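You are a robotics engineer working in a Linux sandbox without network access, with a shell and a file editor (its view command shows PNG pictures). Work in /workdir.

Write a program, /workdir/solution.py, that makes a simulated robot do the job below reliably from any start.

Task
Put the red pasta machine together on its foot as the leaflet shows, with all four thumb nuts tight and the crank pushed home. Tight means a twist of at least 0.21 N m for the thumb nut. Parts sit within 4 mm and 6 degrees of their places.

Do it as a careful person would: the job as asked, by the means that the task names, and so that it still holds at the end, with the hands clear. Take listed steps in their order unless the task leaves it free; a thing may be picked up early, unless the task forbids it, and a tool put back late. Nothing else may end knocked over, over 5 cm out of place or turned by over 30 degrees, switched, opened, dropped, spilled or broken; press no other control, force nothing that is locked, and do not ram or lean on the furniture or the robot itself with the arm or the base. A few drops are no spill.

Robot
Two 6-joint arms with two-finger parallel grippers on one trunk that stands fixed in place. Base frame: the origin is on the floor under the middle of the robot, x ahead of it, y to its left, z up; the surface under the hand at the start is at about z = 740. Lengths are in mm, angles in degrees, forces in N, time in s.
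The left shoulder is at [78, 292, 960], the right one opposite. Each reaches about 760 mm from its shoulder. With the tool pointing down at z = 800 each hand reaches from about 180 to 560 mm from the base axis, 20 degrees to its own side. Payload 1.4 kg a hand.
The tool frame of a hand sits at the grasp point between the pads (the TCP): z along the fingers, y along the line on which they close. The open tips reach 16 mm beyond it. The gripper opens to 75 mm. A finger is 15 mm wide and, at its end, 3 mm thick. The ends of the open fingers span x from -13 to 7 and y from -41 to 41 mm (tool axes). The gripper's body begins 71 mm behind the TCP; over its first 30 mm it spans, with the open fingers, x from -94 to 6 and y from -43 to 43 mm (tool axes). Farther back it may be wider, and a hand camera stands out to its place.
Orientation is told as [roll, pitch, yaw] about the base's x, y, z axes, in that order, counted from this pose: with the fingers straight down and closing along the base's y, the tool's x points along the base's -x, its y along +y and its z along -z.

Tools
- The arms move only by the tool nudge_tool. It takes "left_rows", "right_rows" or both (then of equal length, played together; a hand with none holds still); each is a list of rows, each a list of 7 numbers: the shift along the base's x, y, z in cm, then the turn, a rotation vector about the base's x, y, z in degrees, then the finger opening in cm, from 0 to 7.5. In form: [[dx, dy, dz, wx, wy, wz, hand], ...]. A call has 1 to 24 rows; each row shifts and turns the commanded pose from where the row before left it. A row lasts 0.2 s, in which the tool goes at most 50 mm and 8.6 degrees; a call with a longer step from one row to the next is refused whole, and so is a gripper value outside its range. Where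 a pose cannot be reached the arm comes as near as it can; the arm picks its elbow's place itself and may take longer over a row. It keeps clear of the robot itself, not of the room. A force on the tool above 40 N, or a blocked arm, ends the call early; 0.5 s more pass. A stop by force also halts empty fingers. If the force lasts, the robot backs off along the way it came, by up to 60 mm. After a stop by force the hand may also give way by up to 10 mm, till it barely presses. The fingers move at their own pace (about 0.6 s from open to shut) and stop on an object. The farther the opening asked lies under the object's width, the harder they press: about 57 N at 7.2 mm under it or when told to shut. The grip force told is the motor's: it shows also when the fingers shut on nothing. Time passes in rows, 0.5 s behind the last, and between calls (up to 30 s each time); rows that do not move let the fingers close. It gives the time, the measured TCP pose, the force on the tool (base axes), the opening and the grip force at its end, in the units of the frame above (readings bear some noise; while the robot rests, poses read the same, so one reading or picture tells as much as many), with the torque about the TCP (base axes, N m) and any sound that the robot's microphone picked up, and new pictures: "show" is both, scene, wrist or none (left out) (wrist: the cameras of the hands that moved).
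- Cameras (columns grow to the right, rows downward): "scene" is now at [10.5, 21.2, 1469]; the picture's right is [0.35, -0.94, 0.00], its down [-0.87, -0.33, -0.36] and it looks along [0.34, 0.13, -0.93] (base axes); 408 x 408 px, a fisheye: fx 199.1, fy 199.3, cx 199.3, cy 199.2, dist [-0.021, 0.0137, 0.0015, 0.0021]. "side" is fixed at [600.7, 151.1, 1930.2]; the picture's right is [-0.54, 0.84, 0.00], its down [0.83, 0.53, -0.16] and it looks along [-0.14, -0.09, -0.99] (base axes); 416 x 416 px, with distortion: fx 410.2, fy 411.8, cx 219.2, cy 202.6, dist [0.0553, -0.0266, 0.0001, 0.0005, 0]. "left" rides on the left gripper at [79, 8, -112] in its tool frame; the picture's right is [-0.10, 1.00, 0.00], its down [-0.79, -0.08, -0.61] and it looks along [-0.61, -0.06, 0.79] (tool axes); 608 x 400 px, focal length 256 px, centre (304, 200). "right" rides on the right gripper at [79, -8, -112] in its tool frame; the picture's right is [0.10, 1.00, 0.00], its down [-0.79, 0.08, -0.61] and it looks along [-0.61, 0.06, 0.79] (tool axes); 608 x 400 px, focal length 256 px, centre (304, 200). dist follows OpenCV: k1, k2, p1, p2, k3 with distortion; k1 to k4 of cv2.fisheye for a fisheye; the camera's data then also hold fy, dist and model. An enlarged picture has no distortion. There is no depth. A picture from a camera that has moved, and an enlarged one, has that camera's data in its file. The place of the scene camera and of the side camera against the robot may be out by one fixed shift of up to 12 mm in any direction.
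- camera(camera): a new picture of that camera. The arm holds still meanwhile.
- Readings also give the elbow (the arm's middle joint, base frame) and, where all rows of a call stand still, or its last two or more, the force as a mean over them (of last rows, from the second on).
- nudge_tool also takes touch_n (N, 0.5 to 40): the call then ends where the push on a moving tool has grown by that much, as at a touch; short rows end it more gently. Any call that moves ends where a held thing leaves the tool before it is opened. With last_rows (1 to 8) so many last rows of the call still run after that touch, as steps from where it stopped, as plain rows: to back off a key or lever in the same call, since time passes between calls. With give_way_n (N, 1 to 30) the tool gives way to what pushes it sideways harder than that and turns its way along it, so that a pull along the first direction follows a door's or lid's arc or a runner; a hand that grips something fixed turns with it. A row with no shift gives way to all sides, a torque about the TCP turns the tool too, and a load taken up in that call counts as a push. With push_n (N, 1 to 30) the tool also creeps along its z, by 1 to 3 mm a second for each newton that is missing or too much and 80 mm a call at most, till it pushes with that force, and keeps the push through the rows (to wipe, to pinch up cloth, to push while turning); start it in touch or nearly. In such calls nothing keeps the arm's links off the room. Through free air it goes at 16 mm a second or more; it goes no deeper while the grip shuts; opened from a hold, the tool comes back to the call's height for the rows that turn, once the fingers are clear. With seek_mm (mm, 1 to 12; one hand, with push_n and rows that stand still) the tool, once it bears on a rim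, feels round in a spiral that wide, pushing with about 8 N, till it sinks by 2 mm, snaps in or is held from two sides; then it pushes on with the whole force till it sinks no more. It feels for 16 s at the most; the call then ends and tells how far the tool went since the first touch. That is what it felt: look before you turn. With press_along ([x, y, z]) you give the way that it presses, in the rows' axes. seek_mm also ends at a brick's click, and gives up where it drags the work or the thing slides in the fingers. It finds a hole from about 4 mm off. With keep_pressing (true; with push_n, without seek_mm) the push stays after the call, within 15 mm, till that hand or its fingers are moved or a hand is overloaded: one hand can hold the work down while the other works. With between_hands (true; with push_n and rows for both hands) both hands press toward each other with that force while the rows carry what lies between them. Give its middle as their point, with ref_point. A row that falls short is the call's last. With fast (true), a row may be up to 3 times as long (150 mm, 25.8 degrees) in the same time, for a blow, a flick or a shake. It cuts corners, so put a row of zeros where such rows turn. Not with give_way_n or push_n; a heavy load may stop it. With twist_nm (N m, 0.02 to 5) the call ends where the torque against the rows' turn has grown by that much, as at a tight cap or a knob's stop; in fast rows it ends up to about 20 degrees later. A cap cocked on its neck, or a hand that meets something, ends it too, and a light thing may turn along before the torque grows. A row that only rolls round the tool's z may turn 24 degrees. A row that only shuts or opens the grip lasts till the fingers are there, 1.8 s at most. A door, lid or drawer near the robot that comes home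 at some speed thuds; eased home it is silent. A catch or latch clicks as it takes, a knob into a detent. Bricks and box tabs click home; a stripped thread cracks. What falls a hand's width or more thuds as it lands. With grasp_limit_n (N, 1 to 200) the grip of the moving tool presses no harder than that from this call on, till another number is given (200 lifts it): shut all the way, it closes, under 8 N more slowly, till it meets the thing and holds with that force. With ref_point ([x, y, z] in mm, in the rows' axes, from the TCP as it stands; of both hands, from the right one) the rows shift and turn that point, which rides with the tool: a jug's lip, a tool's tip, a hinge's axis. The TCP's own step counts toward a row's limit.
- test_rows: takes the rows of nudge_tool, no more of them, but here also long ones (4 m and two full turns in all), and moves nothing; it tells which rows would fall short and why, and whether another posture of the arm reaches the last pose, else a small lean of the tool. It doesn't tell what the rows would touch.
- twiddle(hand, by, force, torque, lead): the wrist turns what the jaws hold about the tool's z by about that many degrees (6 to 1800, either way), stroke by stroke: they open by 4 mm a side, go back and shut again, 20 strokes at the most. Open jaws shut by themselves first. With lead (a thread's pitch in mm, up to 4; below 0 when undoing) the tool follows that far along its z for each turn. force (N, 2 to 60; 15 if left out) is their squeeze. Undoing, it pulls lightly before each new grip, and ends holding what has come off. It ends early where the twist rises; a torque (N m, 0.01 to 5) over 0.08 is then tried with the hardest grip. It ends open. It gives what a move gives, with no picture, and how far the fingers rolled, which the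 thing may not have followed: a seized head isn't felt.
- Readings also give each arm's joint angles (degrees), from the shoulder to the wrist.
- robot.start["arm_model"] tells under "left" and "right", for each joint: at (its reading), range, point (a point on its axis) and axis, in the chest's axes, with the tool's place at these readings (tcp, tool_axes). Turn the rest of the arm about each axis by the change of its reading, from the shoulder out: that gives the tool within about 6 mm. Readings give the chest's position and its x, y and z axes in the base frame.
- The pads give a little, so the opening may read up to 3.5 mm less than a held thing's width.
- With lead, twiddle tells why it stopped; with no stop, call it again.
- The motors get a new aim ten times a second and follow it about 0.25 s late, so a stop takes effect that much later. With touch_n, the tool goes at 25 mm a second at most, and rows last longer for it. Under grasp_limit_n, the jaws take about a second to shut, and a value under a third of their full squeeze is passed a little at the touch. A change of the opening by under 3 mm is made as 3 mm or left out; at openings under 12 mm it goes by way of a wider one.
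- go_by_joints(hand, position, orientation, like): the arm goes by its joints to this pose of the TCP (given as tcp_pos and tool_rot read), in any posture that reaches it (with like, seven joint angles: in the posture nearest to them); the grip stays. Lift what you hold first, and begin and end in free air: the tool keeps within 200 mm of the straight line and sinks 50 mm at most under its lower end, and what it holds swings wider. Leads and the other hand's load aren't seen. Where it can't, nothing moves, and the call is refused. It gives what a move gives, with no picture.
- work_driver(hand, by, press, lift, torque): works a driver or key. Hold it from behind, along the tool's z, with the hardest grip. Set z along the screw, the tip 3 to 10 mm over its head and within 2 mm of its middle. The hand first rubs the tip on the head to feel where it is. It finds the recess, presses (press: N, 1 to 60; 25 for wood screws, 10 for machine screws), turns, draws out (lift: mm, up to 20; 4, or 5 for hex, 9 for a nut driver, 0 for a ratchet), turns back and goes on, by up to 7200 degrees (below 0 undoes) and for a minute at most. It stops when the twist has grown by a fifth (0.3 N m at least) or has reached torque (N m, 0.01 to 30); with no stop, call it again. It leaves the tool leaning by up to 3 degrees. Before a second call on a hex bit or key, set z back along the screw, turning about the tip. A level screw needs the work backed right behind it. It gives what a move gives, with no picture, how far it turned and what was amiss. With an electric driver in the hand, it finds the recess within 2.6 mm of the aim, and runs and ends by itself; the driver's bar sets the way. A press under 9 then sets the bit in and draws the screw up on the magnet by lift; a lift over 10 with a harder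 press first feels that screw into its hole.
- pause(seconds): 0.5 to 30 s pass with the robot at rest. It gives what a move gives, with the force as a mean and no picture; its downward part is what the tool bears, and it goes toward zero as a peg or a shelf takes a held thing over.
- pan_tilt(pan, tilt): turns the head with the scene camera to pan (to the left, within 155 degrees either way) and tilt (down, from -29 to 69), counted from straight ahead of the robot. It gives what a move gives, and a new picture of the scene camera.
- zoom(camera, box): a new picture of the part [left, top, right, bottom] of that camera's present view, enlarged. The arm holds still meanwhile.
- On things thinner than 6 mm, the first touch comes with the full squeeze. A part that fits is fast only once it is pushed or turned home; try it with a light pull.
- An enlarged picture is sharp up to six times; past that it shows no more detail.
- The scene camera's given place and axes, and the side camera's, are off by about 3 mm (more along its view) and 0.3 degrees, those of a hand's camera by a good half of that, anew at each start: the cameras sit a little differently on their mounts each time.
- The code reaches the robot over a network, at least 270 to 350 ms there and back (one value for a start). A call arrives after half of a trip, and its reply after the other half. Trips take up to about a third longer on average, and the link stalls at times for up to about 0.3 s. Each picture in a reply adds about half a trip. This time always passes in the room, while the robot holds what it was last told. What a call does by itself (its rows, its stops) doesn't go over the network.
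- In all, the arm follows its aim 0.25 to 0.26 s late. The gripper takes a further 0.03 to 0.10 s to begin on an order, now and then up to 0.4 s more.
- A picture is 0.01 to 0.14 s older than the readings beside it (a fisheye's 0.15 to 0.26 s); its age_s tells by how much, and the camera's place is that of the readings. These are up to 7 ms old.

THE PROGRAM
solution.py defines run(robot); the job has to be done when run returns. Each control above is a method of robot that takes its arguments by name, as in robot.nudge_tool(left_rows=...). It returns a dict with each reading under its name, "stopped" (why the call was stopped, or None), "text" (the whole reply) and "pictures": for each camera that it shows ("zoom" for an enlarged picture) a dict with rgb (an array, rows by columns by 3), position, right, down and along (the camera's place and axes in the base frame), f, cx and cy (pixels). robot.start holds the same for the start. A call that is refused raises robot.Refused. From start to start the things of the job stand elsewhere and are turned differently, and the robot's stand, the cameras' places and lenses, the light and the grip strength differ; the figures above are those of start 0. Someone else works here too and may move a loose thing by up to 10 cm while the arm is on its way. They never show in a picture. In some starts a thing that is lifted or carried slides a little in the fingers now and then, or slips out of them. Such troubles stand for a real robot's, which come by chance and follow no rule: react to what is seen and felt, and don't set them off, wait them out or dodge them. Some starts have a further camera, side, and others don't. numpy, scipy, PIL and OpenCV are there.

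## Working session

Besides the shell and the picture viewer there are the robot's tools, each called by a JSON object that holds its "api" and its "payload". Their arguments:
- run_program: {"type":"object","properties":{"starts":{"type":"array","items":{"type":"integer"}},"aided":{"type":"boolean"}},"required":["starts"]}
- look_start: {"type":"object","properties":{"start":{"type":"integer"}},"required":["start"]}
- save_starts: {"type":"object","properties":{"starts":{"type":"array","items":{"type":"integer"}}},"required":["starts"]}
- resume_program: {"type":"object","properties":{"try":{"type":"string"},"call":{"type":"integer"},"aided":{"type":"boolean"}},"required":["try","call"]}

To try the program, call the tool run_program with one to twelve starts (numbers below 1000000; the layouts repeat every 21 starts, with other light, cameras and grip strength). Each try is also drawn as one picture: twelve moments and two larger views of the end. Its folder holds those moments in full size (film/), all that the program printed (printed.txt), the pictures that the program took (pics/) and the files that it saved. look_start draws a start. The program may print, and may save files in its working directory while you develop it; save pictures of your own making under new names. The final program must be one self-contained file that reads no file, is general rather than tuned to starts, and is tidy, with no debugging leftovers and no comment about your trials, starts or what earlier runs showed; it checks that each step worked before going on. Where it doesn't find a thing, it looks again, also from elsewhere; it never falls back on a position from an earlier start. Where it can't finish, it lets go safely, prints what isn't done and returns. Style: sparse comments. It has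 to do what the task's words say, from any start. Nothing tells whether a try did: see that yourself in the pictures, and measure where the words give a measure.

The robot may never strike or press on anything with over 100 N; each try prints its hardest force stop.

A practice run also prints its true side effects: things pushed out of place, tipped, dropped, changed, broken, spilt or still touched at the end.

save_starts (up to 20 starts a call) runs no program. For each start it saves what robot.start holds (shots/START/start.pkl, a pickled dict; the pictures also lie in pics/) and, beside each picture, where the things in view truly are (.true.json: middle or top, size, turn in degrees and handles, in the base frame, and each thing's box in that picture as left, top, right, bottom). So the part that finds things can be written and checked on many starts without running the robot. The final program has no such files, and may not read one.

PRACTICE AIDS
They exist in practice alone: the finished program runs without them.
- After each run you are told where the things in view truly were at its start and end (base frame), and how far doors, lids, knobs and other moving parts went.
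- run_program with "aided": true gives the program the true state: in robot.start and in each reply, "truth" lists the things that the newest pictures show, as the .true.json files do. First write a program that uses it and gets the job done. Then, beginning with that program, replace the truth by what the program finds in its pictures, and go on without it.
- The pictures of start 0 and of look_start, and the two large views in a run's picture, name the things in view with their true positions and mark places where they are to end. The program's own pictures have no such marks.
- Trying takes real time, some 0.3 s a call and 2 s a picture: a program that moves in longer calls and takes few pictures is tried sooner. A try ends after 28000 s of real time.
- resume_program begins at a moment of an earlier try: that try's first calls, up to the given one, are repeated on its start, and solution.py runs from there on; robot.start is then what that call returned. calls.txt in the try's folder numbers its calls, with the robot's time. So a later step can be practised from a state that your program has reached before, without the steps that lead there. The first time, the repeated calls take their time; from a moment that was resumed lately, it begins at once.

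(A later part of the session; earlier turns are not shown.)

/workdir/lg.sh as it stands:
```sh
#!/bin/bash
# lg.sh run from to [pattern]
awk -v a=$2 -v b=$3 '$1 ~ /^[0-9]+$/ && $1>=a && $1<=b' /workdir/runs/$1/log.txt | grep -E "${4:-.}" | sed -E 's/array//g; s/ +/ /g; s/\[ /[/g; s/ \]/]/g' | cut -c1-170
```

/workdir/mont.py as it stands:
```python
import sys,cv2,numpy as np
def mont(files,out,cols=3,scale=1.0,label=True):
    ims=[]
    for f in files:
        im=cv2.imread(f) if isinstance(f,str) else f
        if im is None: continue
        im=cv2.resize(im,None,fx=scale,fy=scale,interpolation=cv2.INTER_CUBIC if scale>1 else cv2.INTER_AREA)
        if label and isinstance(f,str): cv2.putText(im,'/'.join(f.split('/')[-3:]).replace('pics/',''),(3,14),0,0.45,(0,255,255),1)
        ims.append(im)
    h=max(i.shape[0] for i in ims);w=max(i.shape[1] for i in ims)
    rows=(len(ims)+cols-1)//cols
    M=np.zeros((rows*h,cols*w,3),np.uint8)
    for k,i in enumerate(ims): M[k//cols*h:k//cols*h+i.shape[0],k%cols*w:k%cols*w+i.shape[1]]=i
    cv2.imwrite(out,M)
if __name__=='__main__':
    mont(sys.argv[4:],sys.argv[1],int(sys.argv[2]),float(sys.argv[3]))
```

View /workdir/v/a.png

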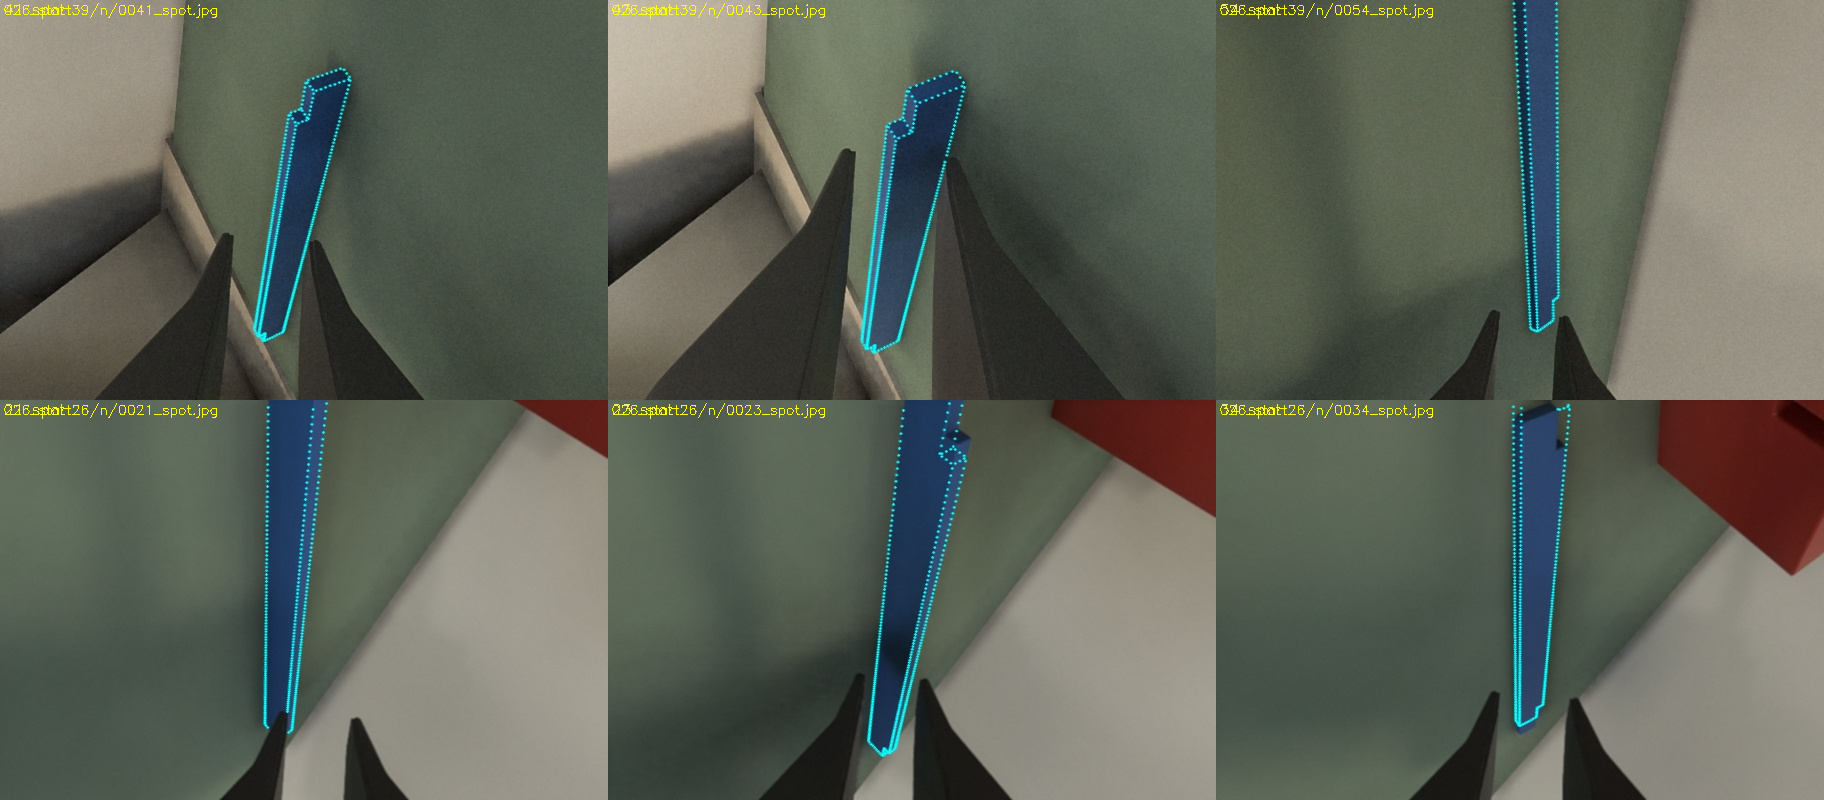

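```bash
cd /workdir; grep -n "== scraper\|TROUBLE\|== drag" runs/025_start39/log.txt | sed -E 's/ +/ /g' | cut -c1-230 | head -12; echo; grep -n "== scraper\|TROUBLE\|== drag" runs/025_start26/log.txt | sed -E 's/ +/ /g' | cut -c1-230 | head -12; echo; grep -n "== \|TROUBLE\|width\|dipped\|at 0" runs/026_start30/log.txt | sed -E 's/ +/ /g' | cut -c1-230 | head -40; cat t_far.py; sed -n 1,120p src/c_parts.py | grep -n -i "scraper"
```

```text
30: 35 74 == drag scraper right [741.37 1.48 747.48] [-15. 0. 0.] cost 178.8
35: 39 107 TROUBLE the scraper is not as it seemed
146: 127 293 == scraper right from [ 517.02 -272.31 753.31] to [531.82 1.49 828. ] cost 5.6 final 1 rough 0 gap 9 lean 31 36 slant [0. 0. 0.] pinch [ 0. 0. 10.] [1. 0. 0.]
177: 154 342 TROUBLE no scraper can be reached
179: 154 342 TROUBLE no scraper can be reached
181: 154 342 TROUBLE no scraper can be reached
188: 167 364 TROUBLE no scraper can be reached
191: 176 373 TROUBLE no scraper can be reached
194: 185 382 TROUBLE no scraper can be reached
197: 194 392 TROUBLE no scraper can be reached
200: 203 401 TROUBLE no scraper can be reached
203: 212 411 TROUBLE no scraper can be reached

4: 11 11 == scraper right from [ 741.14 -161.83 747.5 ] to [ 330. -475. 740.] cost 25.2 final 0 rough 1 gap 9 lean 36 18 slant [-29. -0. 20.] pinch [ 0. 66.93 14.85] [1. 0. 0.]
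24: 30 64 TROUBLE missed the scraper
26: 30 64 == scraper right from [ 743.07 -163.61 746.47] to [ 330. -475. 740.] cost 29.4 final 0 rough 1 gap 9 lean 39 27 slant [-29. -0. -0.] pinch [ 0. 67.36 14.67] [1. 0. 0.]
31: 33 70 TROUBLE out of reach
33: 33 70 == scraper right from [ 754.44 -160.97 749.22] to [ 330. -475. 740.] cost 26.4 final 0 rough 1 gap 9 lean 53 45 slant [-29. -0. 20.] pinch [ 0. 22.12 14.12] [1. 0. 0.]
37: 35 74 TROUBLE the scraper is not as it seemed
187: 170 408 == scraper right from [ 532.04 -190.25 753.7 ] to [522.12 4.26 828. ] cost 5.7 final 1 rough 0 gap 9 lean 32 36 slant [0. 0. 0.] pinch [ 0. 0. 10.] [1. 0. 0.]
220: 198 465 TROUBLE no scraper can be reached
222: 198 465 TROUBLE no scraper can be reached
224: 198 465 TROUBLE no scraper can be reached
231: 211 511 TROUBLE no scraper can be reached
234: 220 546 TROUBLE no scraper can be reached

4: 11 10 == scraper right from [ 642.06 -150.47 747.51] to [380. 50. 740.] cost 20.6 final 0 rough 1 gap 9 lean 19 9 slant [-15. -0. 20.] pinch [ 0. -40. 12.] [1. 0. 0.]
23: 28 59 dipped from 6.311198076362302 to [ 2.48 -0.7 6.29 0.19 -0.54 -0.06]
24: 29 60 dipped from 6.3117839541052945 to [ 2.2 -1.03 6.44 0.2 -0.62 -0.07]
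25: 29 60 width 30.5 of 4
26: 31 64 TROUBLE missed the scraper
28: 31 64 == scraper right from [ 645.51 -152.34 748.47] to [430. 75. 740.] cost 19.1 final 0 rough 1 gap 9 lean 35 27 slant [29. 0. 20.] pinch [ 0. -20. 12.] [-1. -0. -0.]
40: 42 90 dipped from 6.130088006247547 to [ 2.32 -0.32 5.89 0.12 -0.61 0.26]
41: 43 92 dipped from 5.935064025070005 to [ 2.54 -0.83 5.89 0.13 -0.62 0.23]
42: 43 92 width 33.5 of 4
43: 45 95 TROUBLE missed the scraper
45: 45 95 == scraper right from [ 642.96 -143.8 748.38] to [430. 75. 740.] cost 20.0 final 0 rough 1 gap 9 lean 34 27 slant [29. 0. 20.] pinch [ 0. -40. 12.] [-1. -0. -0.]
56: 54 112 dipped from 6.007625295849721 to [ 0.98 1.35 5.98 0.22 -0.22 -0.28]
57: 55 114 dipped from 6.0083579014822135 to [ 1.04 1.48 5.85 0.22 -0.22 -0.23]
58: 55 114 width 33.5 of 4
59: 57 118 TROUBLE missed the scraper
63: 68 125 == scraper right from [ 642.54 -144.77 747.68] to [430. 75. 740.] cost 21.2 final 0 rough 1 gap 9 lean 33 18 slant [29. -0. 0.] pinch [ 0. -66.93 14.85] [-1. -0. -0.]
76: 79 154 dipped from 5.725218498062759 to [ 0.31 -0.83 5.65 0.77 -0.29 0.28]
77: 80 156 dipped from 5.729650656196668 to [ 0.19 -0.36 5.77 0.77 -0.27 0.31]
78: 80 156 width 29.5 of 4
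79: 82 159 TROUBLE the scraper is gone
84: 93 167 == scraper right from [ 642.14 -150.42 747.51] to [430. 75. 740.] cost 21.2 final 0 rough 1 gap 9 lean 41 36 slant [29. 0. 20.] pinch [ 0. -21.76 14.43] [-1. -0. -0.]
94: 101 190 at 0 miss in tool [-0.06 -1.81 -2. 0.85 1.51 -0.12]
95: 102 191 width 3.0 of 4
from lib import *
import lib
def case(f,flat=None):
    J=restore(f);J=J if isinstance(J,Job) else J['job']
    t=max((t for t in J.bench.things if t.kind=='scraper'),key=lambda t:t.middle()[0]);t.failures=[]
    if flat is not None: t.place=J.bench.rested(t.shape,rz(flat[2]+90)@ry(90),np.array([flat[0],flat[1],0.]))
    return J,t
def scan(J,t,leaf=True,elbow=27):
    b,P=J.bench,J.planner
    keep=dict(b.fixtures); things=b.things; b.things=[t]+[x for x in things if x.fitted]
    if not leaf: del b.fixtures['leaflet']
    out=[]
    for arm in J.arms:
        end=min((apply(t.place,(0,s*70,7.5)) for s in BOTH),key=lambda p:norm(p[:2]-(60,300*arm.side)))
        head=np.degrees(np.arctan2(end[1]-300*arm.side,end[0]-60))
        tools=[];par=[]
        for hy in range(-40,41,10):
          for L in range(20,76,4):
            for roll in range(0,360,10):
              R=rz(head+hy)@ry(-L)@DOWN@rz(roll)
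              T=pose(R,end-R@PINCH);w=18
              low=finger_centres(T[None],np.array([w]))[0][:,2].min()-1.5
              T=shifted(T,(TABLE_Z+0.5-low)*UP);tools.append(T);par.append((hy,L,roll))
        tools=np.array(tools);par=np.array(par)
        q,c=P.strain(arm,tools,20*UP,elbow,2);i=np.flatnonzero(np.isfinite(c))
        if len(i):
            room=P.arm_clearance(arm,q[i],[18],[t],6)
            for k,r in zip(i,room):
                y=tools[k][:3,1];tilt=np.degrees(np.arcsin(abs(y[2])));yaw=90-np.degrees(np.arccos(abs(unit(y*(1,1,0))@t.place[:3,1])))
                if r>-3: out.append((round(tilt),round(yaw),arm.name,par[k].tolist(),round(q[k,2]),float(round(r,1))))
    b.fixtures=keep;b.things=things
    print('dist',norm(end[:2]-(60,300*arm.side)).round(),len(out))
    for lim in (45,52,60):
        print(lim,sorted([o for o in out if o[0]<=lim],key=lambda o:o[1])[:7])
if __name__=='__main__':
    J,t=case('runs/025_start39/ck_0011.pk');scan(J,t);scan(J,t,False)
    J,t=case('runs/025_start26/ck_0072.pk',(752,-155,-51));print(t.place[:3,1]);scan(J,t)
79:    'scraper': Shape([box((-2, 2), (-83, 83), (0, 11.2), BLUE), box((-2, 2), (-73, 73), (11.2, 15), BLUE)], step=1.5),
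```

```bash
cd /workdir; cat src/h_eyes.py
```

```text
# ---------------------------------------------------------------- looking

class Eyes:
    """Takes pictures and reads from them where the arms, the machine and the parts are."""

    def __init__(self, robot, bench, arms):
        self.robot, self.bench, self.arms = robot, bench, arms
        self.whole, self.head_shift = None, np.eye(4)

    def overview(self):
        """The whole table through the head camera, enlarged piece by piece."""
        whole = self.whole = self.robot.pan_tilt(pan=0, tilt=55)['pictures']['scene']
        pixels = to_pixels(whole, [(x, y, TABLE_Z) for x in (215, 500, 870) for y in (-700, 0, 700)])
        low, high, tile = pixels.min(0), pixels.max(0), whole['rgb'].shape[1] / 5
        xs, ys = (np.linspace(a, b - tile, int(np.ceil((b - a) / (0.9 * tile) - 0.1))) for a, b in zip(low, high))
        tiles = [self.robot.zoom(camera='scene', box=[*map(float, (x, y, x + tile, y + tile))])['pictures']['zoom']
                 for x in xs for y in ys]
        return View(stitched(whole, tiles), picture_place(whole))

    def survey(self):
        view = self.overview()
        told = view.place
        self.bench.survey(view)
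        self.head_shift = view.place @ inv(told)

    def look(self, arm, points=None, margin=12.0):
        """A picture from a hand's camera, enlarged to the points if there are any."""
        size = arm.lens.size
        low, high = np.zeros(2), size
        if points is not None:
            arm.lens.place = arm.camera()
            pixels, margin = arm.lens.pixels(points), margin * arm.lens.scale(points.mean(0))
            low, high = (pixels.min(0) - margin).clip(0, size), (pixels.max(0) + margin).clip(0, size)
        span = size * np.clip(((high - low) / size).max(), 0.2, 1)
        low = ((low + high - span) / 2).clip(0, size - span)
        picture = self.robot.zoom(camera=arm.name, box=[*map(float, low), *map(float, low + span)])['pictures']['zoom']
        return View(picture, arm.camera())

    def machine(self, but=None):
        return [self.bench.foot.body()] + [t.body() for t in self.bench.things if t.fitted and t is not but]

    def loose(self, arm, also=None):
        return [t.body() for t in self.bench.things if not t.fitted or t is also] + arm.gripper()

    def anchor(self, arm, view, but=None):
        """Sets the arm's error right by the machine in a picture; tells whether that worked."""
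        bodies, screens = self.machine(but), self.loose(arm, but)
        centre = self.bench.foot.middle()
        doubt = 4 * arm.doubt(centre) + spread(EYE, 1, 1, 1, 0.3, 0.3, 0.3)
        off = np.sqrt(np.trace(doubt[:3, :3])) / 2
        first = int(np.clip(2.5 * off * view.scale(centre), 7, 16))
        fit = view.fit(bodies, doubt, screens, reaches=(first, first * 2 // 3, 5, 4))
        if off > 6:
            shifts = itertools.product(range(-51, 52, 17), repeat=2)
            others = [view.fit(bodies, doubt, screens, pose(EYE, view.place[:3, :2] @ s), (16, 16, 11, 7, 4)) for s in shifts]
            fit = max([fit] + others, key=lambda f: (f.quality - 0.3) * f.count)
        if fit.quality < 0.72:
            others = [view.fit(bodies, doubt, screens, shifted(fit.motion, s * step), (14, 9, 5, 4))
                      for step in (view.place[:3, :3] * (4, 4, 7)).T for s in BOTH]
            fit = max([fit] + others, key=lambda f: f.quality + 0.04 * (f is fit))
        self.note(view, 'anchor', fit, bodies, screens)  # DEBUG
        if fit.quality < (0.55 if off > 6 else 0.4) or fit.count < (900 if off > 6 else 150):
            arm.error_cov = arm.error_cov + np.diag(arm.ERROR_SIGMAS ** 2) / 8 * (fit.count > 900 and off < 20)
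            return False
        arm.learn(lambda error: arm.camera(error=error), inv(fit.motion) @ view.place, centre, fit.information)
        view.place = inv(fit.motion) @ view.place
        return True

    def glance(self, point):
        """The machine round a point through the head camera, whose place is set right by it."""
        at, half = to_pixels(self.whole, apply(inv(self.head_shift), point)), self.whole['rgb'].shape[1] / 12
        picture = self.robot.zoom(camera='scene', box=[*map(float, at - half), *map(float, at + half)])['pictures']['zoom']
        view = View(picture, self.head_shift @ picture_place(picture))
        view.balls = np.array([(*apply(links[int(k)], centre), radius) for links in (arm.links() for arm in self.arms)
                               for k, *centre, radius in ARM_BALLS])
        screens = self.loose(self.arms[0]) + self.arms[1].gripper()
        fit = view.fit(self.machine(), spread(EYE, 2, 2, 2, 0.3, 0.3, 0.3), screens, reaches=(7, 5, 4))
        self.note(view, 'glance', fit, self.machine(), screens)  # DEBUG
        if fit.quality > 0.4 and fit.count > 200:
            self.head_shift, view.place = inv(fit.motion) @ self.head_shift, inv(fit.motion) @ view.place
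        return view

    def gauge_fingers(self, arm, view):
        """Learns how the camera sits on the hand from the fingers in its picture."""
        place_of = lambda error: nudged(arm.mount, error[9:15])
        view.place, fingers = place_of(arm.error), arm.gripper(np.eye(4))[:2]
        fit = view.fit(fingers, spread(EYE, 2.5, 2.5, 2.5, 0.25, 0.25, 0.25), reaches=(16, 12, 8, 5, 4))
        self.note(view, 'fingers', fit, fingers, [])  # DEBUG
        if fit.quality > 0.3:
            arm.learn(place_of, inv(fit.motion) @ view.place, fit.centre, fit.information, (0.6, 0.5))

    def level(self, arm, view, thing, fit):
        """A part that lies flat on the table tells how high and how upright the camera is."""
        flat = self.bench.rested(thing.shape, levelled(thing), thing.middle())
        off = offset(flat, thing.place)
        if norm(off[3:]) < 4 and abs(off[2]) < 14 and not self.bench.near_rack(thing.shape, thing.place):
            planar = fit.information[:, [0, 1, 5]]
            information = fit.information - planar @ np.linalg.solve(planar[[0, 1, 5]] + 1e-4 * EYE, planar.T)
            seen = flat @ inv(thing.place) @ view.place
            arm.learn(lambda error: arm.camera(error=error), seen, thing.middle(), information, (1.2, 0.8))
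            thing.place, view.place = arm.camera() @ inv(view.place) @ thing.place, arm.camera()

    def spot(self, arm, thing, doubt, trusting=True, again=True):
        """Finds a loose part afresh within some mm of where it was; tells whether it is there.

        A part that is hidden from here can only be taken on trust."""
        bench = self.bench
        if bench.in_machine(thing):
            return self.fix(arm, thing)
        view = self.look(arm, apply(thing.place, thing.shape.corners), 12 + 2 * doubt)
        screens = bench.bodies([thing]) + arm.gripper()
        if not view.shows(thing.body(), screens):
            self.anchor(arm, self.look(arm))
            return trusting
        bench.prepare(view, screens)
        seen = bench.refind(view, thing, screens, doubt)
        seen.good |= seen.sharp
        askew = max(rest[2] @ seen.place[2, :3] for rest in RESTS[thing.kind]) < 0.95 and thing.kind not in ROUND
        if doubt > 3 and (thing.upset or askew or not seen.good or seen.quality < 0.62):
            others = [s for rest in RESTS[thing.kind] for s in bench.search(
                view, thing.kind, bench.turns(thing.kind, rest), view.pixels(thing.middle()), 30, screens, 3)]
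            log('     others', [(round(s.score), round(s.outline), s.good, s.place[2, :3]) for s in [seen] + others])  # DEBUG
            seen = max([seen] + others, key=lambda s: s.good * (1e4 + s.worth * (1.15 - 0.3 * askew if s is seen else 1)))
        self.note_sighting(view, thing, [seen], screens)  # DEBUG
        if seen.good:
            thing.place, thing.upset = seen.place, False
            if doubt > 3:
                self.level(arm, view, thing, seen.fit)
                if thing.kind in FRAMES:
                    bench.tell_frames_apart(view, [thing], arm.gripper())
        elif again and doubt > 3 and self.anchor(arm, self.look(arm)):
            return self.spot(arm, thing, doubt, trusting, False)
        return seen.good

    def weigh(self, views, thing, start, covariance, screens, first=10):
        """Fits a part from a start in one or two pictures: how much speaks for the outcome, the fit and the place."""
        fit = views[0].fit([(thing.shape, start)], covariance, screens, np.eye(4), (first, first * 2 // 3, 5, 4), *views[1:])
        place, rating = fit.motion @ start, 6 * (fit.quality - 0.4) * fit.count / views[0].scale(fit.centre)
        if MAIN_MATERIAL[thing.kind] in (RED, BRASS, BLUE):
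            rating += sum(view.classify().colour_fit((thing.shape, place), screens) for view in views) * min(1, 20 / thing.shape.radius) ** 0.5
        return rating, fit, place

    def gauge_load(self, arm, view, slip=1.0, head=None):
        """Measures how the part sits in the hand; tells whether it is there, as far as can be seen."""
        thing, tool = arm.held, view.place @ inv(arm.camera()) @ arm.tool()
        screens, pinch, across = arm.gripper(tool) + self.bench.bodies([thing]), apply(tool, PINCH), tool[:3, 1]
        reach = lever(apply(tool @ arm.last_seen, thing.shape.middle) - pinch)
        doubt = reach @ spread(tool, 2.5 * slip, 1.2, 2.5 * slip, 1.5 * slip, 4 * slip, 1.5 * slip) @ reach.T
        views, first = [view] + [head] * bool(head), int(np.clip(3 * slip * view.scale(pinch), 6, 18))
        if not any(view.shows((thing.shape, tool @ arm.last_seen), screens, 0.1) for view in views):
            log('     load hidden')  # DEBUG
            return True
        rating, fit, place = self.weigh(views, thing, tool @ arm.last_seen, doubt, screens, first)
        for _ in range(3):
            down = unit(np.cross(across, place[:3, np.argmax((thing.shape.high - thing.shape.low) * (1 - np.abs(across @ place[:3, :3])))]))
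            slides, turns = [(3, 0), (0, 3)], (5, 10, 16) * bool(head)
            if fit.quality < 0.66:
                slides, turns = slides + [(8, 0), (14, 0), (20, 0), (0, 8), (6, 4), (6, -4)], (5, 10, 16, 24, 33, 45, 60)
            twists = [np.r_[s * (a * np.cross(down, across) + b * down), 0, 0, 0] for s in BOTH for a, b in slides if a < thing.shape.radius / 2]
            twists += [np.r_[0, 0, 0, s * a * across] for s in BOTH for a in turns]
            starts = [nudged(place, twist, pinch) for twist in twists] + [tool @ arm.as_taken]
            other = max((self.weigh(views, thing, start, doubt, screens, max(first, 12)) for start in starts), key=lambda o: o[0])
            if other[1].quality < 0.5 or other[0] < rating * (1.01 if head or other[1].quality > fit.quality + 0.04 else 1.15):
                break
            rating, fit, place = other
        self.note(view, 'load', Fit(place @ inv(tool @ arm.last_seen), apply(tool @ arm.last_seen, thing.shape.middle), 0, fit.quality, fit.count), [(thing.shape, tool @ arm.last_seen)], screens)  # DEBUG
        if head: overlay(head, 'headload', [([(thing.shape, place)], (255, 255, 0))], screens)  # DEBUG
        if fit.quality < 0.4:
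            return False
        # in_hand also takes up what the picture tells of the hand's place beyond the arm's error.
        arm.last_seen, arm.in_hand = inv(tool) @ place, inv(arm.tool()) @ place
        arm.carry()
        return True

    def fix(self, arm, thing, least=0.5):
        """Finds a part in or on the machine near where it is thought to be, with two cameras; tells whether it is there."""
        view = self.look(arm, apply(thing.place, thing.shape.corners), 40)
        self.anchor(arm, view)
        views, screens = [view, self.glance(thing.middle())], self.bench.bodies([thing]) + arm.gripper()
        rating, fit, place = self.weigh(views, thing, thing.place, spread(EYE, 1.2, 1.2, 1.5, 1, 1, 1), screens)
        for size in (8, 5, 3):
            if fit.quality > 0.66:
                break
            turns = np.clip(size * 70 / thing.shape.radius * np.array([1, 2, 1]), 0, 35)
            starts = [nudged(place, RANDOM.normal(size=6) * np.r_[size, size, size, turns], apply(place, thing.shape.middle))
                      for _ in range(30)]
            doubt = spread(EYE, 5, 5, 5, 5, 8, 5)
            rough = sorted((self.weigh(views[1:], thing, start, doubt, screens, 12) for start in starts), key=lambda r: -r[0])
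            other = max((self.weigh(views, thing, r[2], doubt, screens, 16) for r in rough[:8]), key=lambda r: r[0])
            rating, fit, place = other if other[0] > rating + 0.25 * abs(rating) else (rating, fit, place)
        self.note(view, 'fix', Fit(place @ inv(thing.place), thing.middle(), 0, fit.quality, fit.count), [thing.body()], screens)  # DEBUG
        overlay(views[1], 'headfix', [([(thing.shape, place)], (255, 255, 0))], screens)  # DEBUG
        if fit.quality > least:
            thing.place = place
        return fit.quality > least

    def find_fallen(self, arm, thing, place):
        """Looks for a part that has left the hand over the machine; tells whether it lies there."""
        for fall in (3, 15, 30, 50, 75):
            thing.place = shifted(place, -fall * UP)
            if self.bench.in_machine(thing) and self.fix(arm, thing, 0.6):
                return True
        return False

    def check_seat(self, arm, thing, seat):
        """Looks at a part that has been let go; tells whether it sits as it should."""
        thing.place, thing.fitted = seat, False
        if not self.fix(arm, thing):
            raise Lost(thing)
        if misfit(thing, seat) < 1:
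            thing.place, thing.fitted = seat, True
        return thing.fitted

    def gauge_stud(self, arm, seat):
        """A nut's seat, set right by the tip of its stud, which has play in the yoke."""
        view = self.look(arm, apply(seat, SHAPES['nut'].corners), 32)
        self.anchor(arm, view)
        fit = view.fit([(SHAPES['stud'], seat)], spread(EYE, 0.8, 0.8, 0.12, 0.01, 0.01, 0.01),
                       self.machine()[1:] + self.loose(arm), reaches=(12, 8, 5, 4))
        self.note(view, 'stud', fit, [(SHAPES['stud'], seat)], self.machine()[1:] + self.loose(arm))  # DEBUG
        return shifted(seat, fit.twist[:3] * (fit.quality > 0.6))

    def gauge_nut(self, arm, nut, seat):
        """Measures how high a nut stands on its stud; tells whether it is seen there."""
        view = self.look(arm, apply(nut.place, nut.shape.corners), 60)
        self.anchor(arm, view, nut)
        screens = self.bench.bodies([nut]) + arm.gripper()
        fits = [view.fit([(nut.shape, seat)], spread(EYE, 0.5, 0.5, 4, 0.7, 0.7, 10), screens, shifted(np.eye(4), z * UP), (7, 5, 4))
                for z in (0, 2, 4, 6)]
        fit = max(fits, key=lambda f: f.quality)
        self.note(view, 'nut', fit, [(nut.shape, seat)], screens)  # DEBUG
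        if fit.quality > 0.55:
            nut.place = shifted(seat, np.clip(0.3 * (nut.place - seat)[2, 3] + 0.7 * fit.twist[2], 0, 8) * UP)
        return fit.quality > 0.55

    def gauge_crank(self, arm, crank, seat):
        """Measures how far the crank stands out and how it hangs."""
        view = self.look(arm, apply(seat, crank.shape.corners), 40)
        self.anchor(arm, view, crank)
        views, screens = [view, self.glance(crank.middle())], self.bench.bodies([crank]) + arm.gripper()
        starts = [seat @ pose(rx(3) @ ry(a), (0, -out, 0.8)) for a in range(-24, 25, 6) for out in (2.5, 6, 10)]
        doubt = spread(seat, 2, 2.5, 0.6, 1.5, 4, 1)
        _, fit, place = max((self.weigh(views, crank, start, doubt, screens) for start in starts), key=lambda r: r[0])
        self.note(view, 'crank', Fit(place @ inv(seat), crank.middle(), 0, fit.quality, fit.count), [(crank.shape, seat)], screens)  # DEBUG
        overlay(views[1], 'headcrank', [([(crank.shape, place)], (255, 255, 0))], screens)  # DEBUG
        if fit.quality < 0.5:
            raise Lost(crank)
        crank.place = place
        log('   crank', offset(inv(seat) @ crank.place, np.eye(4)), true_of('crank', crank.middle()))  # DEBUG
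        return offset(inv(seat) @ crank.place, np.eye(4))

    def find_missing(self, view, screens, sway=0.0):
        for fallen in (False, True):
            if self.bench.missing():
                found = self.bench.discover(view, screens, sway, fallen)
                for thing in found:
                    thing.upset = thing.unproven = True
                log('   found', [(t.kind, t.middle(), t.place[2, :3]) for t in found], 'missing', self.bench.missing())  # DEBUG
        overlay(view, 'review', [(self.bench.bodies(), (255, 255, 0))], screens)  # DEBUG

    def review(self, view):
        """Forgets the loose parts that a picture doesn't show where they were."""
        bench = self.bench
        for thing in [t for t in bench.things if not t.fitted and not bench.in_machine(t)]:
            others = bench.bodies([thing])
            if view.inside(view.pixels(thing.middle()), 20):
                bench.prepare(view, others)
                seen = bench.settle(view, thing.kind, thing.place, others, 3)
                if seen.shown > 0.5 and not seen.good:
                    log('   forgot', thing.kind, thing.middle(), seen.agreement, seen.quality)  # DEBUG
                    bench.things.remove(thing)

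    def look_round(self, arm):
        """Looks for the missing parts through a hand's camera, enlarging its picture piece by piece."""
        self.anchor(arm, self.look(arm))
        for corner in itertools.product((0, 0.275, 0.55), (0.1, 0.55)):
            box = np.r_[corner, np.add(corner, 0.45)] * np.tile(arm.lens.size, 2)
            view = View(self.robot.zoom(camera=arm.name, box=box.tolist())['pictures']['zoom'], arm.camera())
            self.find_missing(view, arm.gripper(), 4)

    def look_over(self):
        view = self.overview()
        fit = view.fit(self.machine(), spread(EYE, 10, 10, 10, 0.4, 0.4, 0.4), reaches=(6, 4, 4),
                       start=inv(self.head_shift))
        view.place = inv(fit.motion) @ view.place
        self.review(view)
        self.find_missing(view, [])
```

```bash
cd /workdir && export OMP_NUM_THREADS=1 OPENBLAS_NUM_THREADS=1; ./lg.sh 026_start30 18 104 'spot|level|at |dipp|graz|width|load|anchor' | cut -c1-130; ls runs/026_start30/n | grep spot.jpg | head -12; python mont.py v/a.png 3 1 $(ls runs/026_start30/n/*spot.jpg | head -6)
```

```text
 19 42 anchor [-0.01 1.75 2.2 0.1 0.41 0.] q 0.82 n 2261
 21 47 spot [(([5.04, -2.46, 3.21, -0.02, -0.14, -0.2]), 'agree 0.90 q 0.89 shown 0.47')]
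 23 50 spot [(([-0.01, 1.04, 0.22, -0.23, 0.19, 0.04]), 'agree 0.77 q 0.89 shown 0.40')]
 23 50 at 14 miss in tool [-0.4 -1.62 1.08 -0.12 0.32 -0.19]
 26 55 at 2 miss in tool [-0.16 3.71 -3.64 -0.3 0.14 0.06]
 27 57 grazed at [2.44 0.11 6.29 0.19 -0.55 0.02]
 28 59 dipped from 6.311198076362302 to [2.48 -0.7 6.29 0.19 -0.54 -0.06]
 29 60 dipped from 6.3117839541052945 to [2.2 -1.03 6.44 0.2 -0.62 -0.07]
 29 60 width 30.5 of 4
 35 78 spot [(([-1.34, 7.36, 2.33, -0.03, -0.15, -0.18]), 'agree 0.97 q 0.89 shown 0.86')]
 37 81 spot [(([0.44, 1.67, 0.43, -0.12, 0.21, 0.1]), 'agree 0.97 q 0.88 shown 0.84')]
 37 81 at 14 miss in tool [2.82 -0.11 0.3 0.26 -0.05 -0.07]
 40 87 at 2 miss in tool [-1.81 -2.36 -3.13 0.03 -0.19 -0.29]
 41 88 grazed at [2.16 0.47 6.08 0.14 -0.61 0.26]
 42 90 dipped from 6.130088006247547 to [2.32 -0.32 5.89 0.12 -0.61 0.26]
 43 92 dipped from 5.935064025070005 to [2.54 -0.83 5.89 0.13 -0.62 0.23]
 43 92 width 33.5 of 4
 47 101 spot [(([-1.21, -0.91, 1.04, 0.79, -0.49, 0.6]), 'agree 0.96 q 0.89 shown 0.89')]
 49 104 spot [(([1.63, 0.34, -0.15, -0.42, 0.78, -0.14]), 'agree 0.97 q 0.88 shown 0.76')]
 49 104 at 14 miss in tool [-0.67 1.43 0.11 0.45 -0.43 -0.3]
 52 109 at 2 miss in tool [-3.78 -1.98 -1.99 0.3 -0.17 0.19]
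 53 111 grazed at [1.15 1.19 5.98 0.16 -0.25 -0.28]
 54 112 dipped from 6.007625295849721 to [0.98 1.35 5.98 0.22 -0.22 -0.28]
 55 114 dipped from 6.0083579014822135 to [1.04 1.48 5.85 0.22 -0.22 -0.23]
 55 114 width 33.5 of 4
 70 139 spot [(([-1.46, 0.27, -0.5 , 0.76, -0.34, 0.18]), 'agree 0.98 q 0.89 shown 0.75')]
 72 142 spot [(([0.72, 4.3 , 0.22, -0.44, 0.82, 0.08]), 'agree 0.81 q 0.88 shown 1.00')]
 74 146 at 14 miss in tool [4.01 1.21 0.4 1.27 0.31 -0.17]
 77 151 at 2 miss in tool [-0.68 -2.86 -3.35 0.47 -1.03 -0.06]
 78 153 grazed at [0.25 -0.43 5.65 0.67 -0.32 0.29]
 79 154 dipped from 5.725218498062759 to [0.31 -0.83 5.65 0.77 -0.29 0.28]
 80 156 dipped from 5.729650656196668 to [0.19 -0.36 5.77 0.77 -0.27 0.31]
 80 156 width 29.5 of 4
 95 180 spot [(([0.1 , 5.49, 2.11, 0.23, -0.16, 0.38]), 'agree 0.96 q 0.89 shown 0.96')]
 97 183 spot [(([0.46, 1.25, 0.76, -0.34, 0.31, -0.15]), 'agree 0.95 q 0.87 shown 0.85')]
 98 185 at 14 miss in tool [1.16 -0.26 -0.41 0.07 -1.18 0.09]
 101 190 at 0 miss in tool [-0.06 -1.81 -2. 0.85 1.51 -0.12]
 102 191 width 3.0 of 4
 104 194 load [-0.21 4.23 2.47 -0.74 0.71 -0.19] q 0.88 n 561
0021_spot.jpg
0023_spot.jpg
0035_spot.jpg
0037_spot.jpg
0047_spot.jpg
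0049_spot.jpg
0070_spot.jpg
0072_spot.jpg
0095_spot.jpg
0097_spot.jpg
0111_spot.jpg
```

View /workdir/v/a.png

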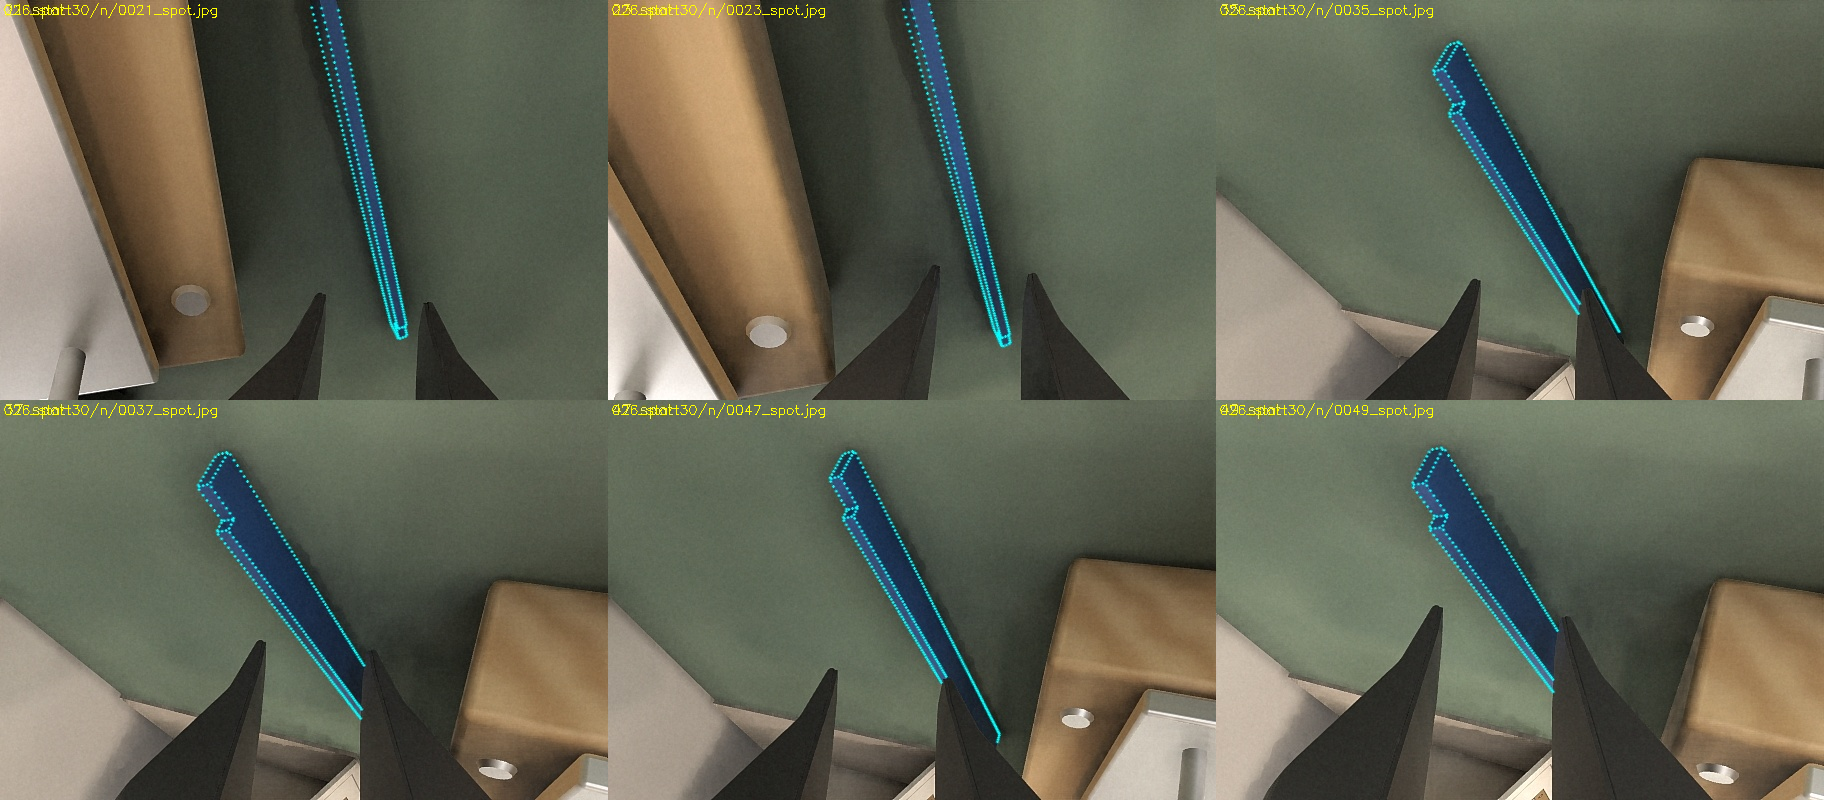

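```bash
cd /workdir; for d in runs/02[3-6]_*; do awk -v d=$(basename $d) '/== .* from/{l=$0} /grazed at|dipped from/{print d, substr(l,10,26), substr(l,index(l,"lean"),75), "|", substr($0,10)}' $d/log.txt; done | sed -E 's/ +/ /g; s/\[ /[/g' | grep grazed | cut -c1-200 | head -50; grep -n "FINGER" src/[a-f]*.py | head; sed -n '/^FINGER/,/^$/p' src/c_parts.py
```

```text
023_start46 8 == crank right from [36 lean 18 18 slant [0. 0. 0.] pinch [0. -30. -58.4] [0. 0. -1.] | 4 grazed at [0.39 1.7 2.29 0.4 -0.2 0.14]
023_start52 0 == nut right from [700. lean 45 45 slant [0. 0. 0.] pinch [0. 0. 12.] [-0.26 0.97 0. ] | 9 grazed at [0.16 -1.03 1.68 0.25 0.01 0.18]
023_start52 0 == nut right from [621. lean 18 18 slant [0. 0. 0.] pinch [0. 0. 12.] [0. 1. 0.] | 8 grazed at [-0.6 -0.38 0.14 -0.03 0.31 0.13]
023_start52 1 == nut right from [643. lean 36 36 slant [0. 0. 0.] pinch [0. 0. 12.] [-0.5 0.87 0. ] | 3 grazed at [-0.5 -0.18 -1.13 0.09 0.29 -0.1 ]
023_start52 2 == chute right from [63 lean 36 36 slant [0. 0. 0.] pinch [0. 20. 9.5] [-1. -0. -0.] | 6 grazed at [7.93 2.1 11.1 0.87 -1.7 0.53]
023_start64 4 == nut right from [543. lean 36 36 slant [0. 0. 0.] pinch [0. 0. 12.] [-0.26 0.97 0. ] | 3 grazed at [-0.4 -1.33 -1.43 -0.08 0.25 -0.22]
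023_start64 9 == nut right from [538. lean 27 27 slant [0. 0. 0.] pinch [0. 0. 12.] [0.5 0.87 0. ] | 9 grazed at [-2.29 0.49 -1.66 -0.23 0.71 -0.27]
023_start70 0 == scraper right from [lean 27 27 slant [0. 0. 0.] pinch [0. 20. 12.] [1. 0. 0.] | 8 grazed at [1.51 0.57 3.55 0.41 -0.22 -0.03]
023_start70 1 == nut right from [487. lean 27 27 slant [0. 0. 0.] pinch [0. 0. 12.] [0.26 0.97 0. ] | 9 grazed at [0.94 -0.27 0.16 -0.02 0.01 -0.11]
023_start70 2 == crank right from [40 lean 27 27 slant [0. 0. 0.] pinch [0. -30. -58.4] [0. 0. -1.] | 0 grazed at [-0.47 -0.07 0.32 -0.05 0.29 -0.17]
023_start70 3 == crank right from [57 lean 18 35 slant [0. 0. 0.] pinch [0. -30. -58.4] [-0. -0. 1.] | 4 grazed at [-1.43 -0.47 -1.05 0.15 0.37 -0.07]
024_start22 8 == chute left from [355. lean 36 36 slant [0. 0. 0.] pinch [0. 0. 9.5] [1. 0. 0.] | 1 grazed at [-3.3 2.19 1.62 0.43 1.09 -0.25]
024_start22 8 == bearing left from [47 lean 1 0 slant [0. 0. 0.] pinch [0. 3. 12.] [1. 0. 0.] | 3 grazed at [-0.71 -0.37 -1.67 -0.09 0.14 0.02]
024_start23 0 == chute right from [363 lean 18 18 slant [0. 0. 0.] pinch [0. 0. 9.5] [-1. -0. -0.] | 4 grazed at [-2.03 -0.66 -1.01 -0.03 0.65 -0.08]
024_start23 6 == scraper right from [lean 45 45 slant [0. 0. 0.] pinch [0. 66. 12.] [1. 0. 0.] | 3 grazed at [0.64 -1.04 2.59 -0.28 0.02 -0.23]
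024_start23 2 == scraper right from [3 lean 27 27 slant [0. 0. 0.] pinch [0. 0. 10.] [1. 0. 0.] | 4 grazed at [-0.02 0.2 1.16 -0.11 0.09 -0.06]
024_start23 0 == scraper right from [lean 45 45 slant [0. 0. 0.] pinch [0. 68.12 12.12] [1. 0. 0.] | 7 grazed at [-0.37 -1.24 -0.02 -0.16 0.13 -0.03]
024_start23 9 == crank right from [51 lean 18 18 slant [0. 0. 0.] pinch [0. -7.5 -20. ] [0. 1. 0.] | 8 grazed at [0.27 0.16 2.43 0.74 -0.36 0.42]
024_start23 3 == crank right from [325 lean 27 29 slant [0. 0. 0.] pinch [0. -30. -58.4] [0. 0. -1.] | 6 grazed at [-1.37 -0.52 0.32 0.39 0.59 0.23]
024_start27 7 == chute right from [355 lean 18 18 slant [0. 0. 0.] pinch [0. 0. 9.5] [-1. -0. -0.] | 4 grazed at [-0.58 -1.11 0.81 -0.18 0.23 -0. ]
024_start27 5 == chute right from [362 lean 18 18 slant [0. 0. 0.] pinch [0. 0. 9.5] [-1. -0. -0.] | 3 grazed at [-0.42 -0.6 0.59 -0.26 0.28 0.08]
024_start27 6 == scraper right from [lean 27 27 slant [0. 0. 0.] pinch [0. 0. 10.] [-1. -0. -0.] | 1 grazed at [0.29 1.15 -0.84 0.11 0.33 0.04]
024_start27 4 == scraper right from [lean 18 18 slant [0. 0. 0.] pinch [0. -20. 10.] [-1. -0. -0.] | 7 grazed at [-1.39 -0.32 -0.15 -0.03 0.33 0.15]
024_start27 5 == nut right from [562. lean 27 27 slant [0. 0. 0.] pinch [0. 0. 12.] [0.5 0.87 0. ] | 4 grazed at [-1.21 0.67 0.4 0.02 0.18 -0.23]
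024_start27 3 == nut right from [627. lean 27 27 slant [0. 0. 0.] pinch [0. 0. 12.] [0. 1. 0.] | 4 grazed at [1.51 0.34 0.61 -0.21 -0.43 -0.01]
024_start33 3 == chute left from [375. lean 27 27 slant [0. 0. 0.] pinch [0. -20. 9.5] [1. 0. 0.] | 5 grazed at [0.35 -0.45 2.98 0.84 -0.46 0.23]
024_start33 0 == chute left from [305. lean 27 27 slant [0. 0. 0.] pinch [0. 0. 9.5] [1. 0. 0.] | 1 grazed at [-1.15 1.47 0.75 0.26 0.08 0.26]
024_start33 5 == scraper right from [lean 45 45 slant [0. 0. 0.] pinch [0. 0. 12.] [-1. -0. -0.] | 8 grazed at [-0.91 -0.8 0.1 -0.02 0.33 -0.05]
024_start33 8 == scraper right from [lean 45 45 slant [0. 0. 0.] pinch [0. 40. 12.] [1. 0. 0.] | 7 grazed at [-1.86 -0.33 -1.15 -0.13 0.48 0.11]
024_start33 8 == scraper left from [30 lean 27 27 slant [0. 0. 0.] pinch [0. 0. 10.] [1. 0. 0.] | 9 grazed at [0.99 1.41 0.95 0.18 -0.01 0.15]
024_start33 2 == nut right from [648. lean 36 36 slant [0. 0. 0.] pinch [0. 0. 12.] [0. 1. 0.] | 3 grazed at [-0.87 -0.71 -4.39 -0.05 0.36 0.11]
024_start33 3 == nut right from [632.8 lean 36 36 slant [0. 0. 0.] pinch [0. 0. 12.] [-0.71 0.71 0. ] | 3 grazed at [-0.88 0.26 -1.89 0.46 0.18 0.15]
024_start33 7 == nut right from [716. lean 45 45 slant [0. 0. 0.] pinch [0. 0. 12.] [0.26 0.97 0. ] | 5 grazed at [1.94 -1.88 5.02 0.57 -0.65 0.24]
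024_start33 6 == crank right from [44 lean 27 29 slant [0. 0. 0.] pinch [0. -30. -58.4] [0. 0. -1.] | 8 grazed at [-1.62 -0.62 -0.6 -0.49 0.52 0.08]
025_start26 7 == chute left from [345. lean 27 27 slant [0. 0. 0.] pinch [0. 20. 9.5] [1. 0. 0.] | 4 grazed at [-1.41 2.3 0.24 0.12 0.44 0.11]
025_start31 0 == nut right from [695. lean 45 45 slant [0. 0. 0.] pinch [0. 0. 12.] [-0.26 0.97 0. ] | 3 grazed at [-0.13 0.41 1.87 0.33 0.18 0.19]
025_start31 5 == nut right from [638. lean 27 27 slant [0. 0. 0.] pinch [0. 0. 12.] [0.26 0.97 0. ] | 2 grazed at [-1.75 -1.22 -0.77 -0.01 0.27 -0.13]
025_start31 6 == scraper right from [lean 0 0 slant [0. 0. 0.] pinch [0. 20. 10.] [1. 0. 0.] | 9 grazed at [1.22 0.34 1.33 0.28 -0.34 0.05]
025_start31 9 == chute right from [61 lean 27 27 slant [0. 0. 0.] pinch [0. 20. 9.5] [-1. -0. -0.] | 7 grazed at [-0.97 -0.48 0.64 0.25 0.11 0.03]
025_start31 8 == scraper right from [lean 27 27 slant [0. 0. 0.] pinch [0. 0. 10.] [1. 0. 0.] | 0 grazed at [-0.16 1.07 0.09 -0.05 0.36 0.26]
025_start31 5 == scraper right from [lean 29 27 slant [0. 0. 0.] pinch [0. 1.36 12.67] [1. 0. 0.] | 4 grazed at [0.18 -0.08 2.8 0.36 -0.48 0.47]
025_start31 3 == nut right from [347. lean 27 27 slant [0. 0. 0.] pinch [0. 0. 12.] [0.71 0.71 0. ] | 0 grazed at [-2.11 1.57 -1.54 0.26 0.55 0.02]
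025_start31 2 == nut right from [306. lean 27 27 slant [0. 0. 0.] pinch [0. 0. 12.] [0.71 0.71 0. ] | 6 grazed at [-2.05 1.4 -0.42 0.45 0.38 -0.14]
025_start39 4 == chute right from [376 lean 27 27 slant [0. 0. 0.] pinch [0. 0. 9.5] [-1. -0. -0.] | 8 grazed at [-0.63 -0.78 -0.15 -0. 0.14 0.07]
025_start42 0 == scraper right from [lean 45 45 slant [0. 0. 0.] pinch [0. 0. 10.] [1. 0. 0.] | 1 grazed at [-0.12 0.11 2.48 0.04 0.08 0.07]
025_start42 1 == bearing left from [51 lean 18 18 slant [0. 0. 0.] pinch [0.93 2.85 15. ] [-0. -0. -1.] | 7 grazed at [0.89 -0.18 1.98 0.02 -0.11 -0.05]
025_start42 0 == bearing left from [30 lean 45 45 slant [0. 0. 0.] pinch [0. 2.12 24.12] [-1. -0. -0.] | 3 grazed at [-0.67 0.14 1.28 0.32 0.04 -0. ]
025_start42 8 == nut right from [706. lean 45 45 slant [0. 0. 0.] pinch [0. 0. 12.] [-0.26 0.97 0. ] | 1 grazed at [1.52 -1.29 2.2 0.55 -0.03 0.16]
025_start42 3 == nut right from [722. lean 45 45 slant [0. 0. 0.] pinch [0. 0. 12.] [0. 1. 0.] | 7 grazed at [2.46 -0.47 4.71 -0.19 -0.39 -0.36]
025_start42 5 == crank right from [40 lean 27 29 slant [0. 0. 0.] pinch [0. -46. -58.4] [-0. -0. 1.] | 3 grazed at [-1.42 0.04 1.15 0.09 0.09 -0.04]
src/c_parts.py:93:FINGER = np.array([(16, -6, 0, 2.8), (-5, -25, 0.7, 7.3), (-38, -65, 1.9, 18.5), (-64, -94, 2.8, 28)])
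src/c_parts.py:94:FINGER_EDGE = 6.0
src/c_parts.py:95:FINGERS = {s: Shape([Piece([(x, s * y, z) for z, far, *faces in pair for x in (FINGER_EDGE, far) for y in faces], BLACK)
src/c_parts.py:96:                     for pair in zip(FINGER, FINGER[1:])], step=1.5) for s in BOTH}
src/d_arm.py:345:        return [(FINGERS[s], tool @ pose(EYE, (0, s * width / 2, 0))) for s in BOTH] + [(RAIL, tool)]
FINGER = np.array([(16, -6, 0, 2.8), (-5, -25, 0.7, 7.3), (-38, -65, 1.9, 18.5), (-64, -94, 2.8, 28)])
FINGER_EDGE = 6.0
FINGERS = {s: Shape([Piece([(x, s * y, z) for z, far, *faces in pair for x in (FINGER_EDGE, far) for y in faces], BLACK)
                     for pair in zip(FINGER, FINGER[1:])], step=1.5) for s in BOTH}
TRUNK = Shape([box((-110, 166), (-460, 460), (780, 848), BLACK), box((-110, 112), (-460, 460), (848, 900), BLACK),
               box((-50, 50), (-50, 50), (900, 1550), BLACK)], step=200)
RAIL = Shape([box((-94, 7), (-46, 46), (-90, -62), BLACK)], step=20)
```

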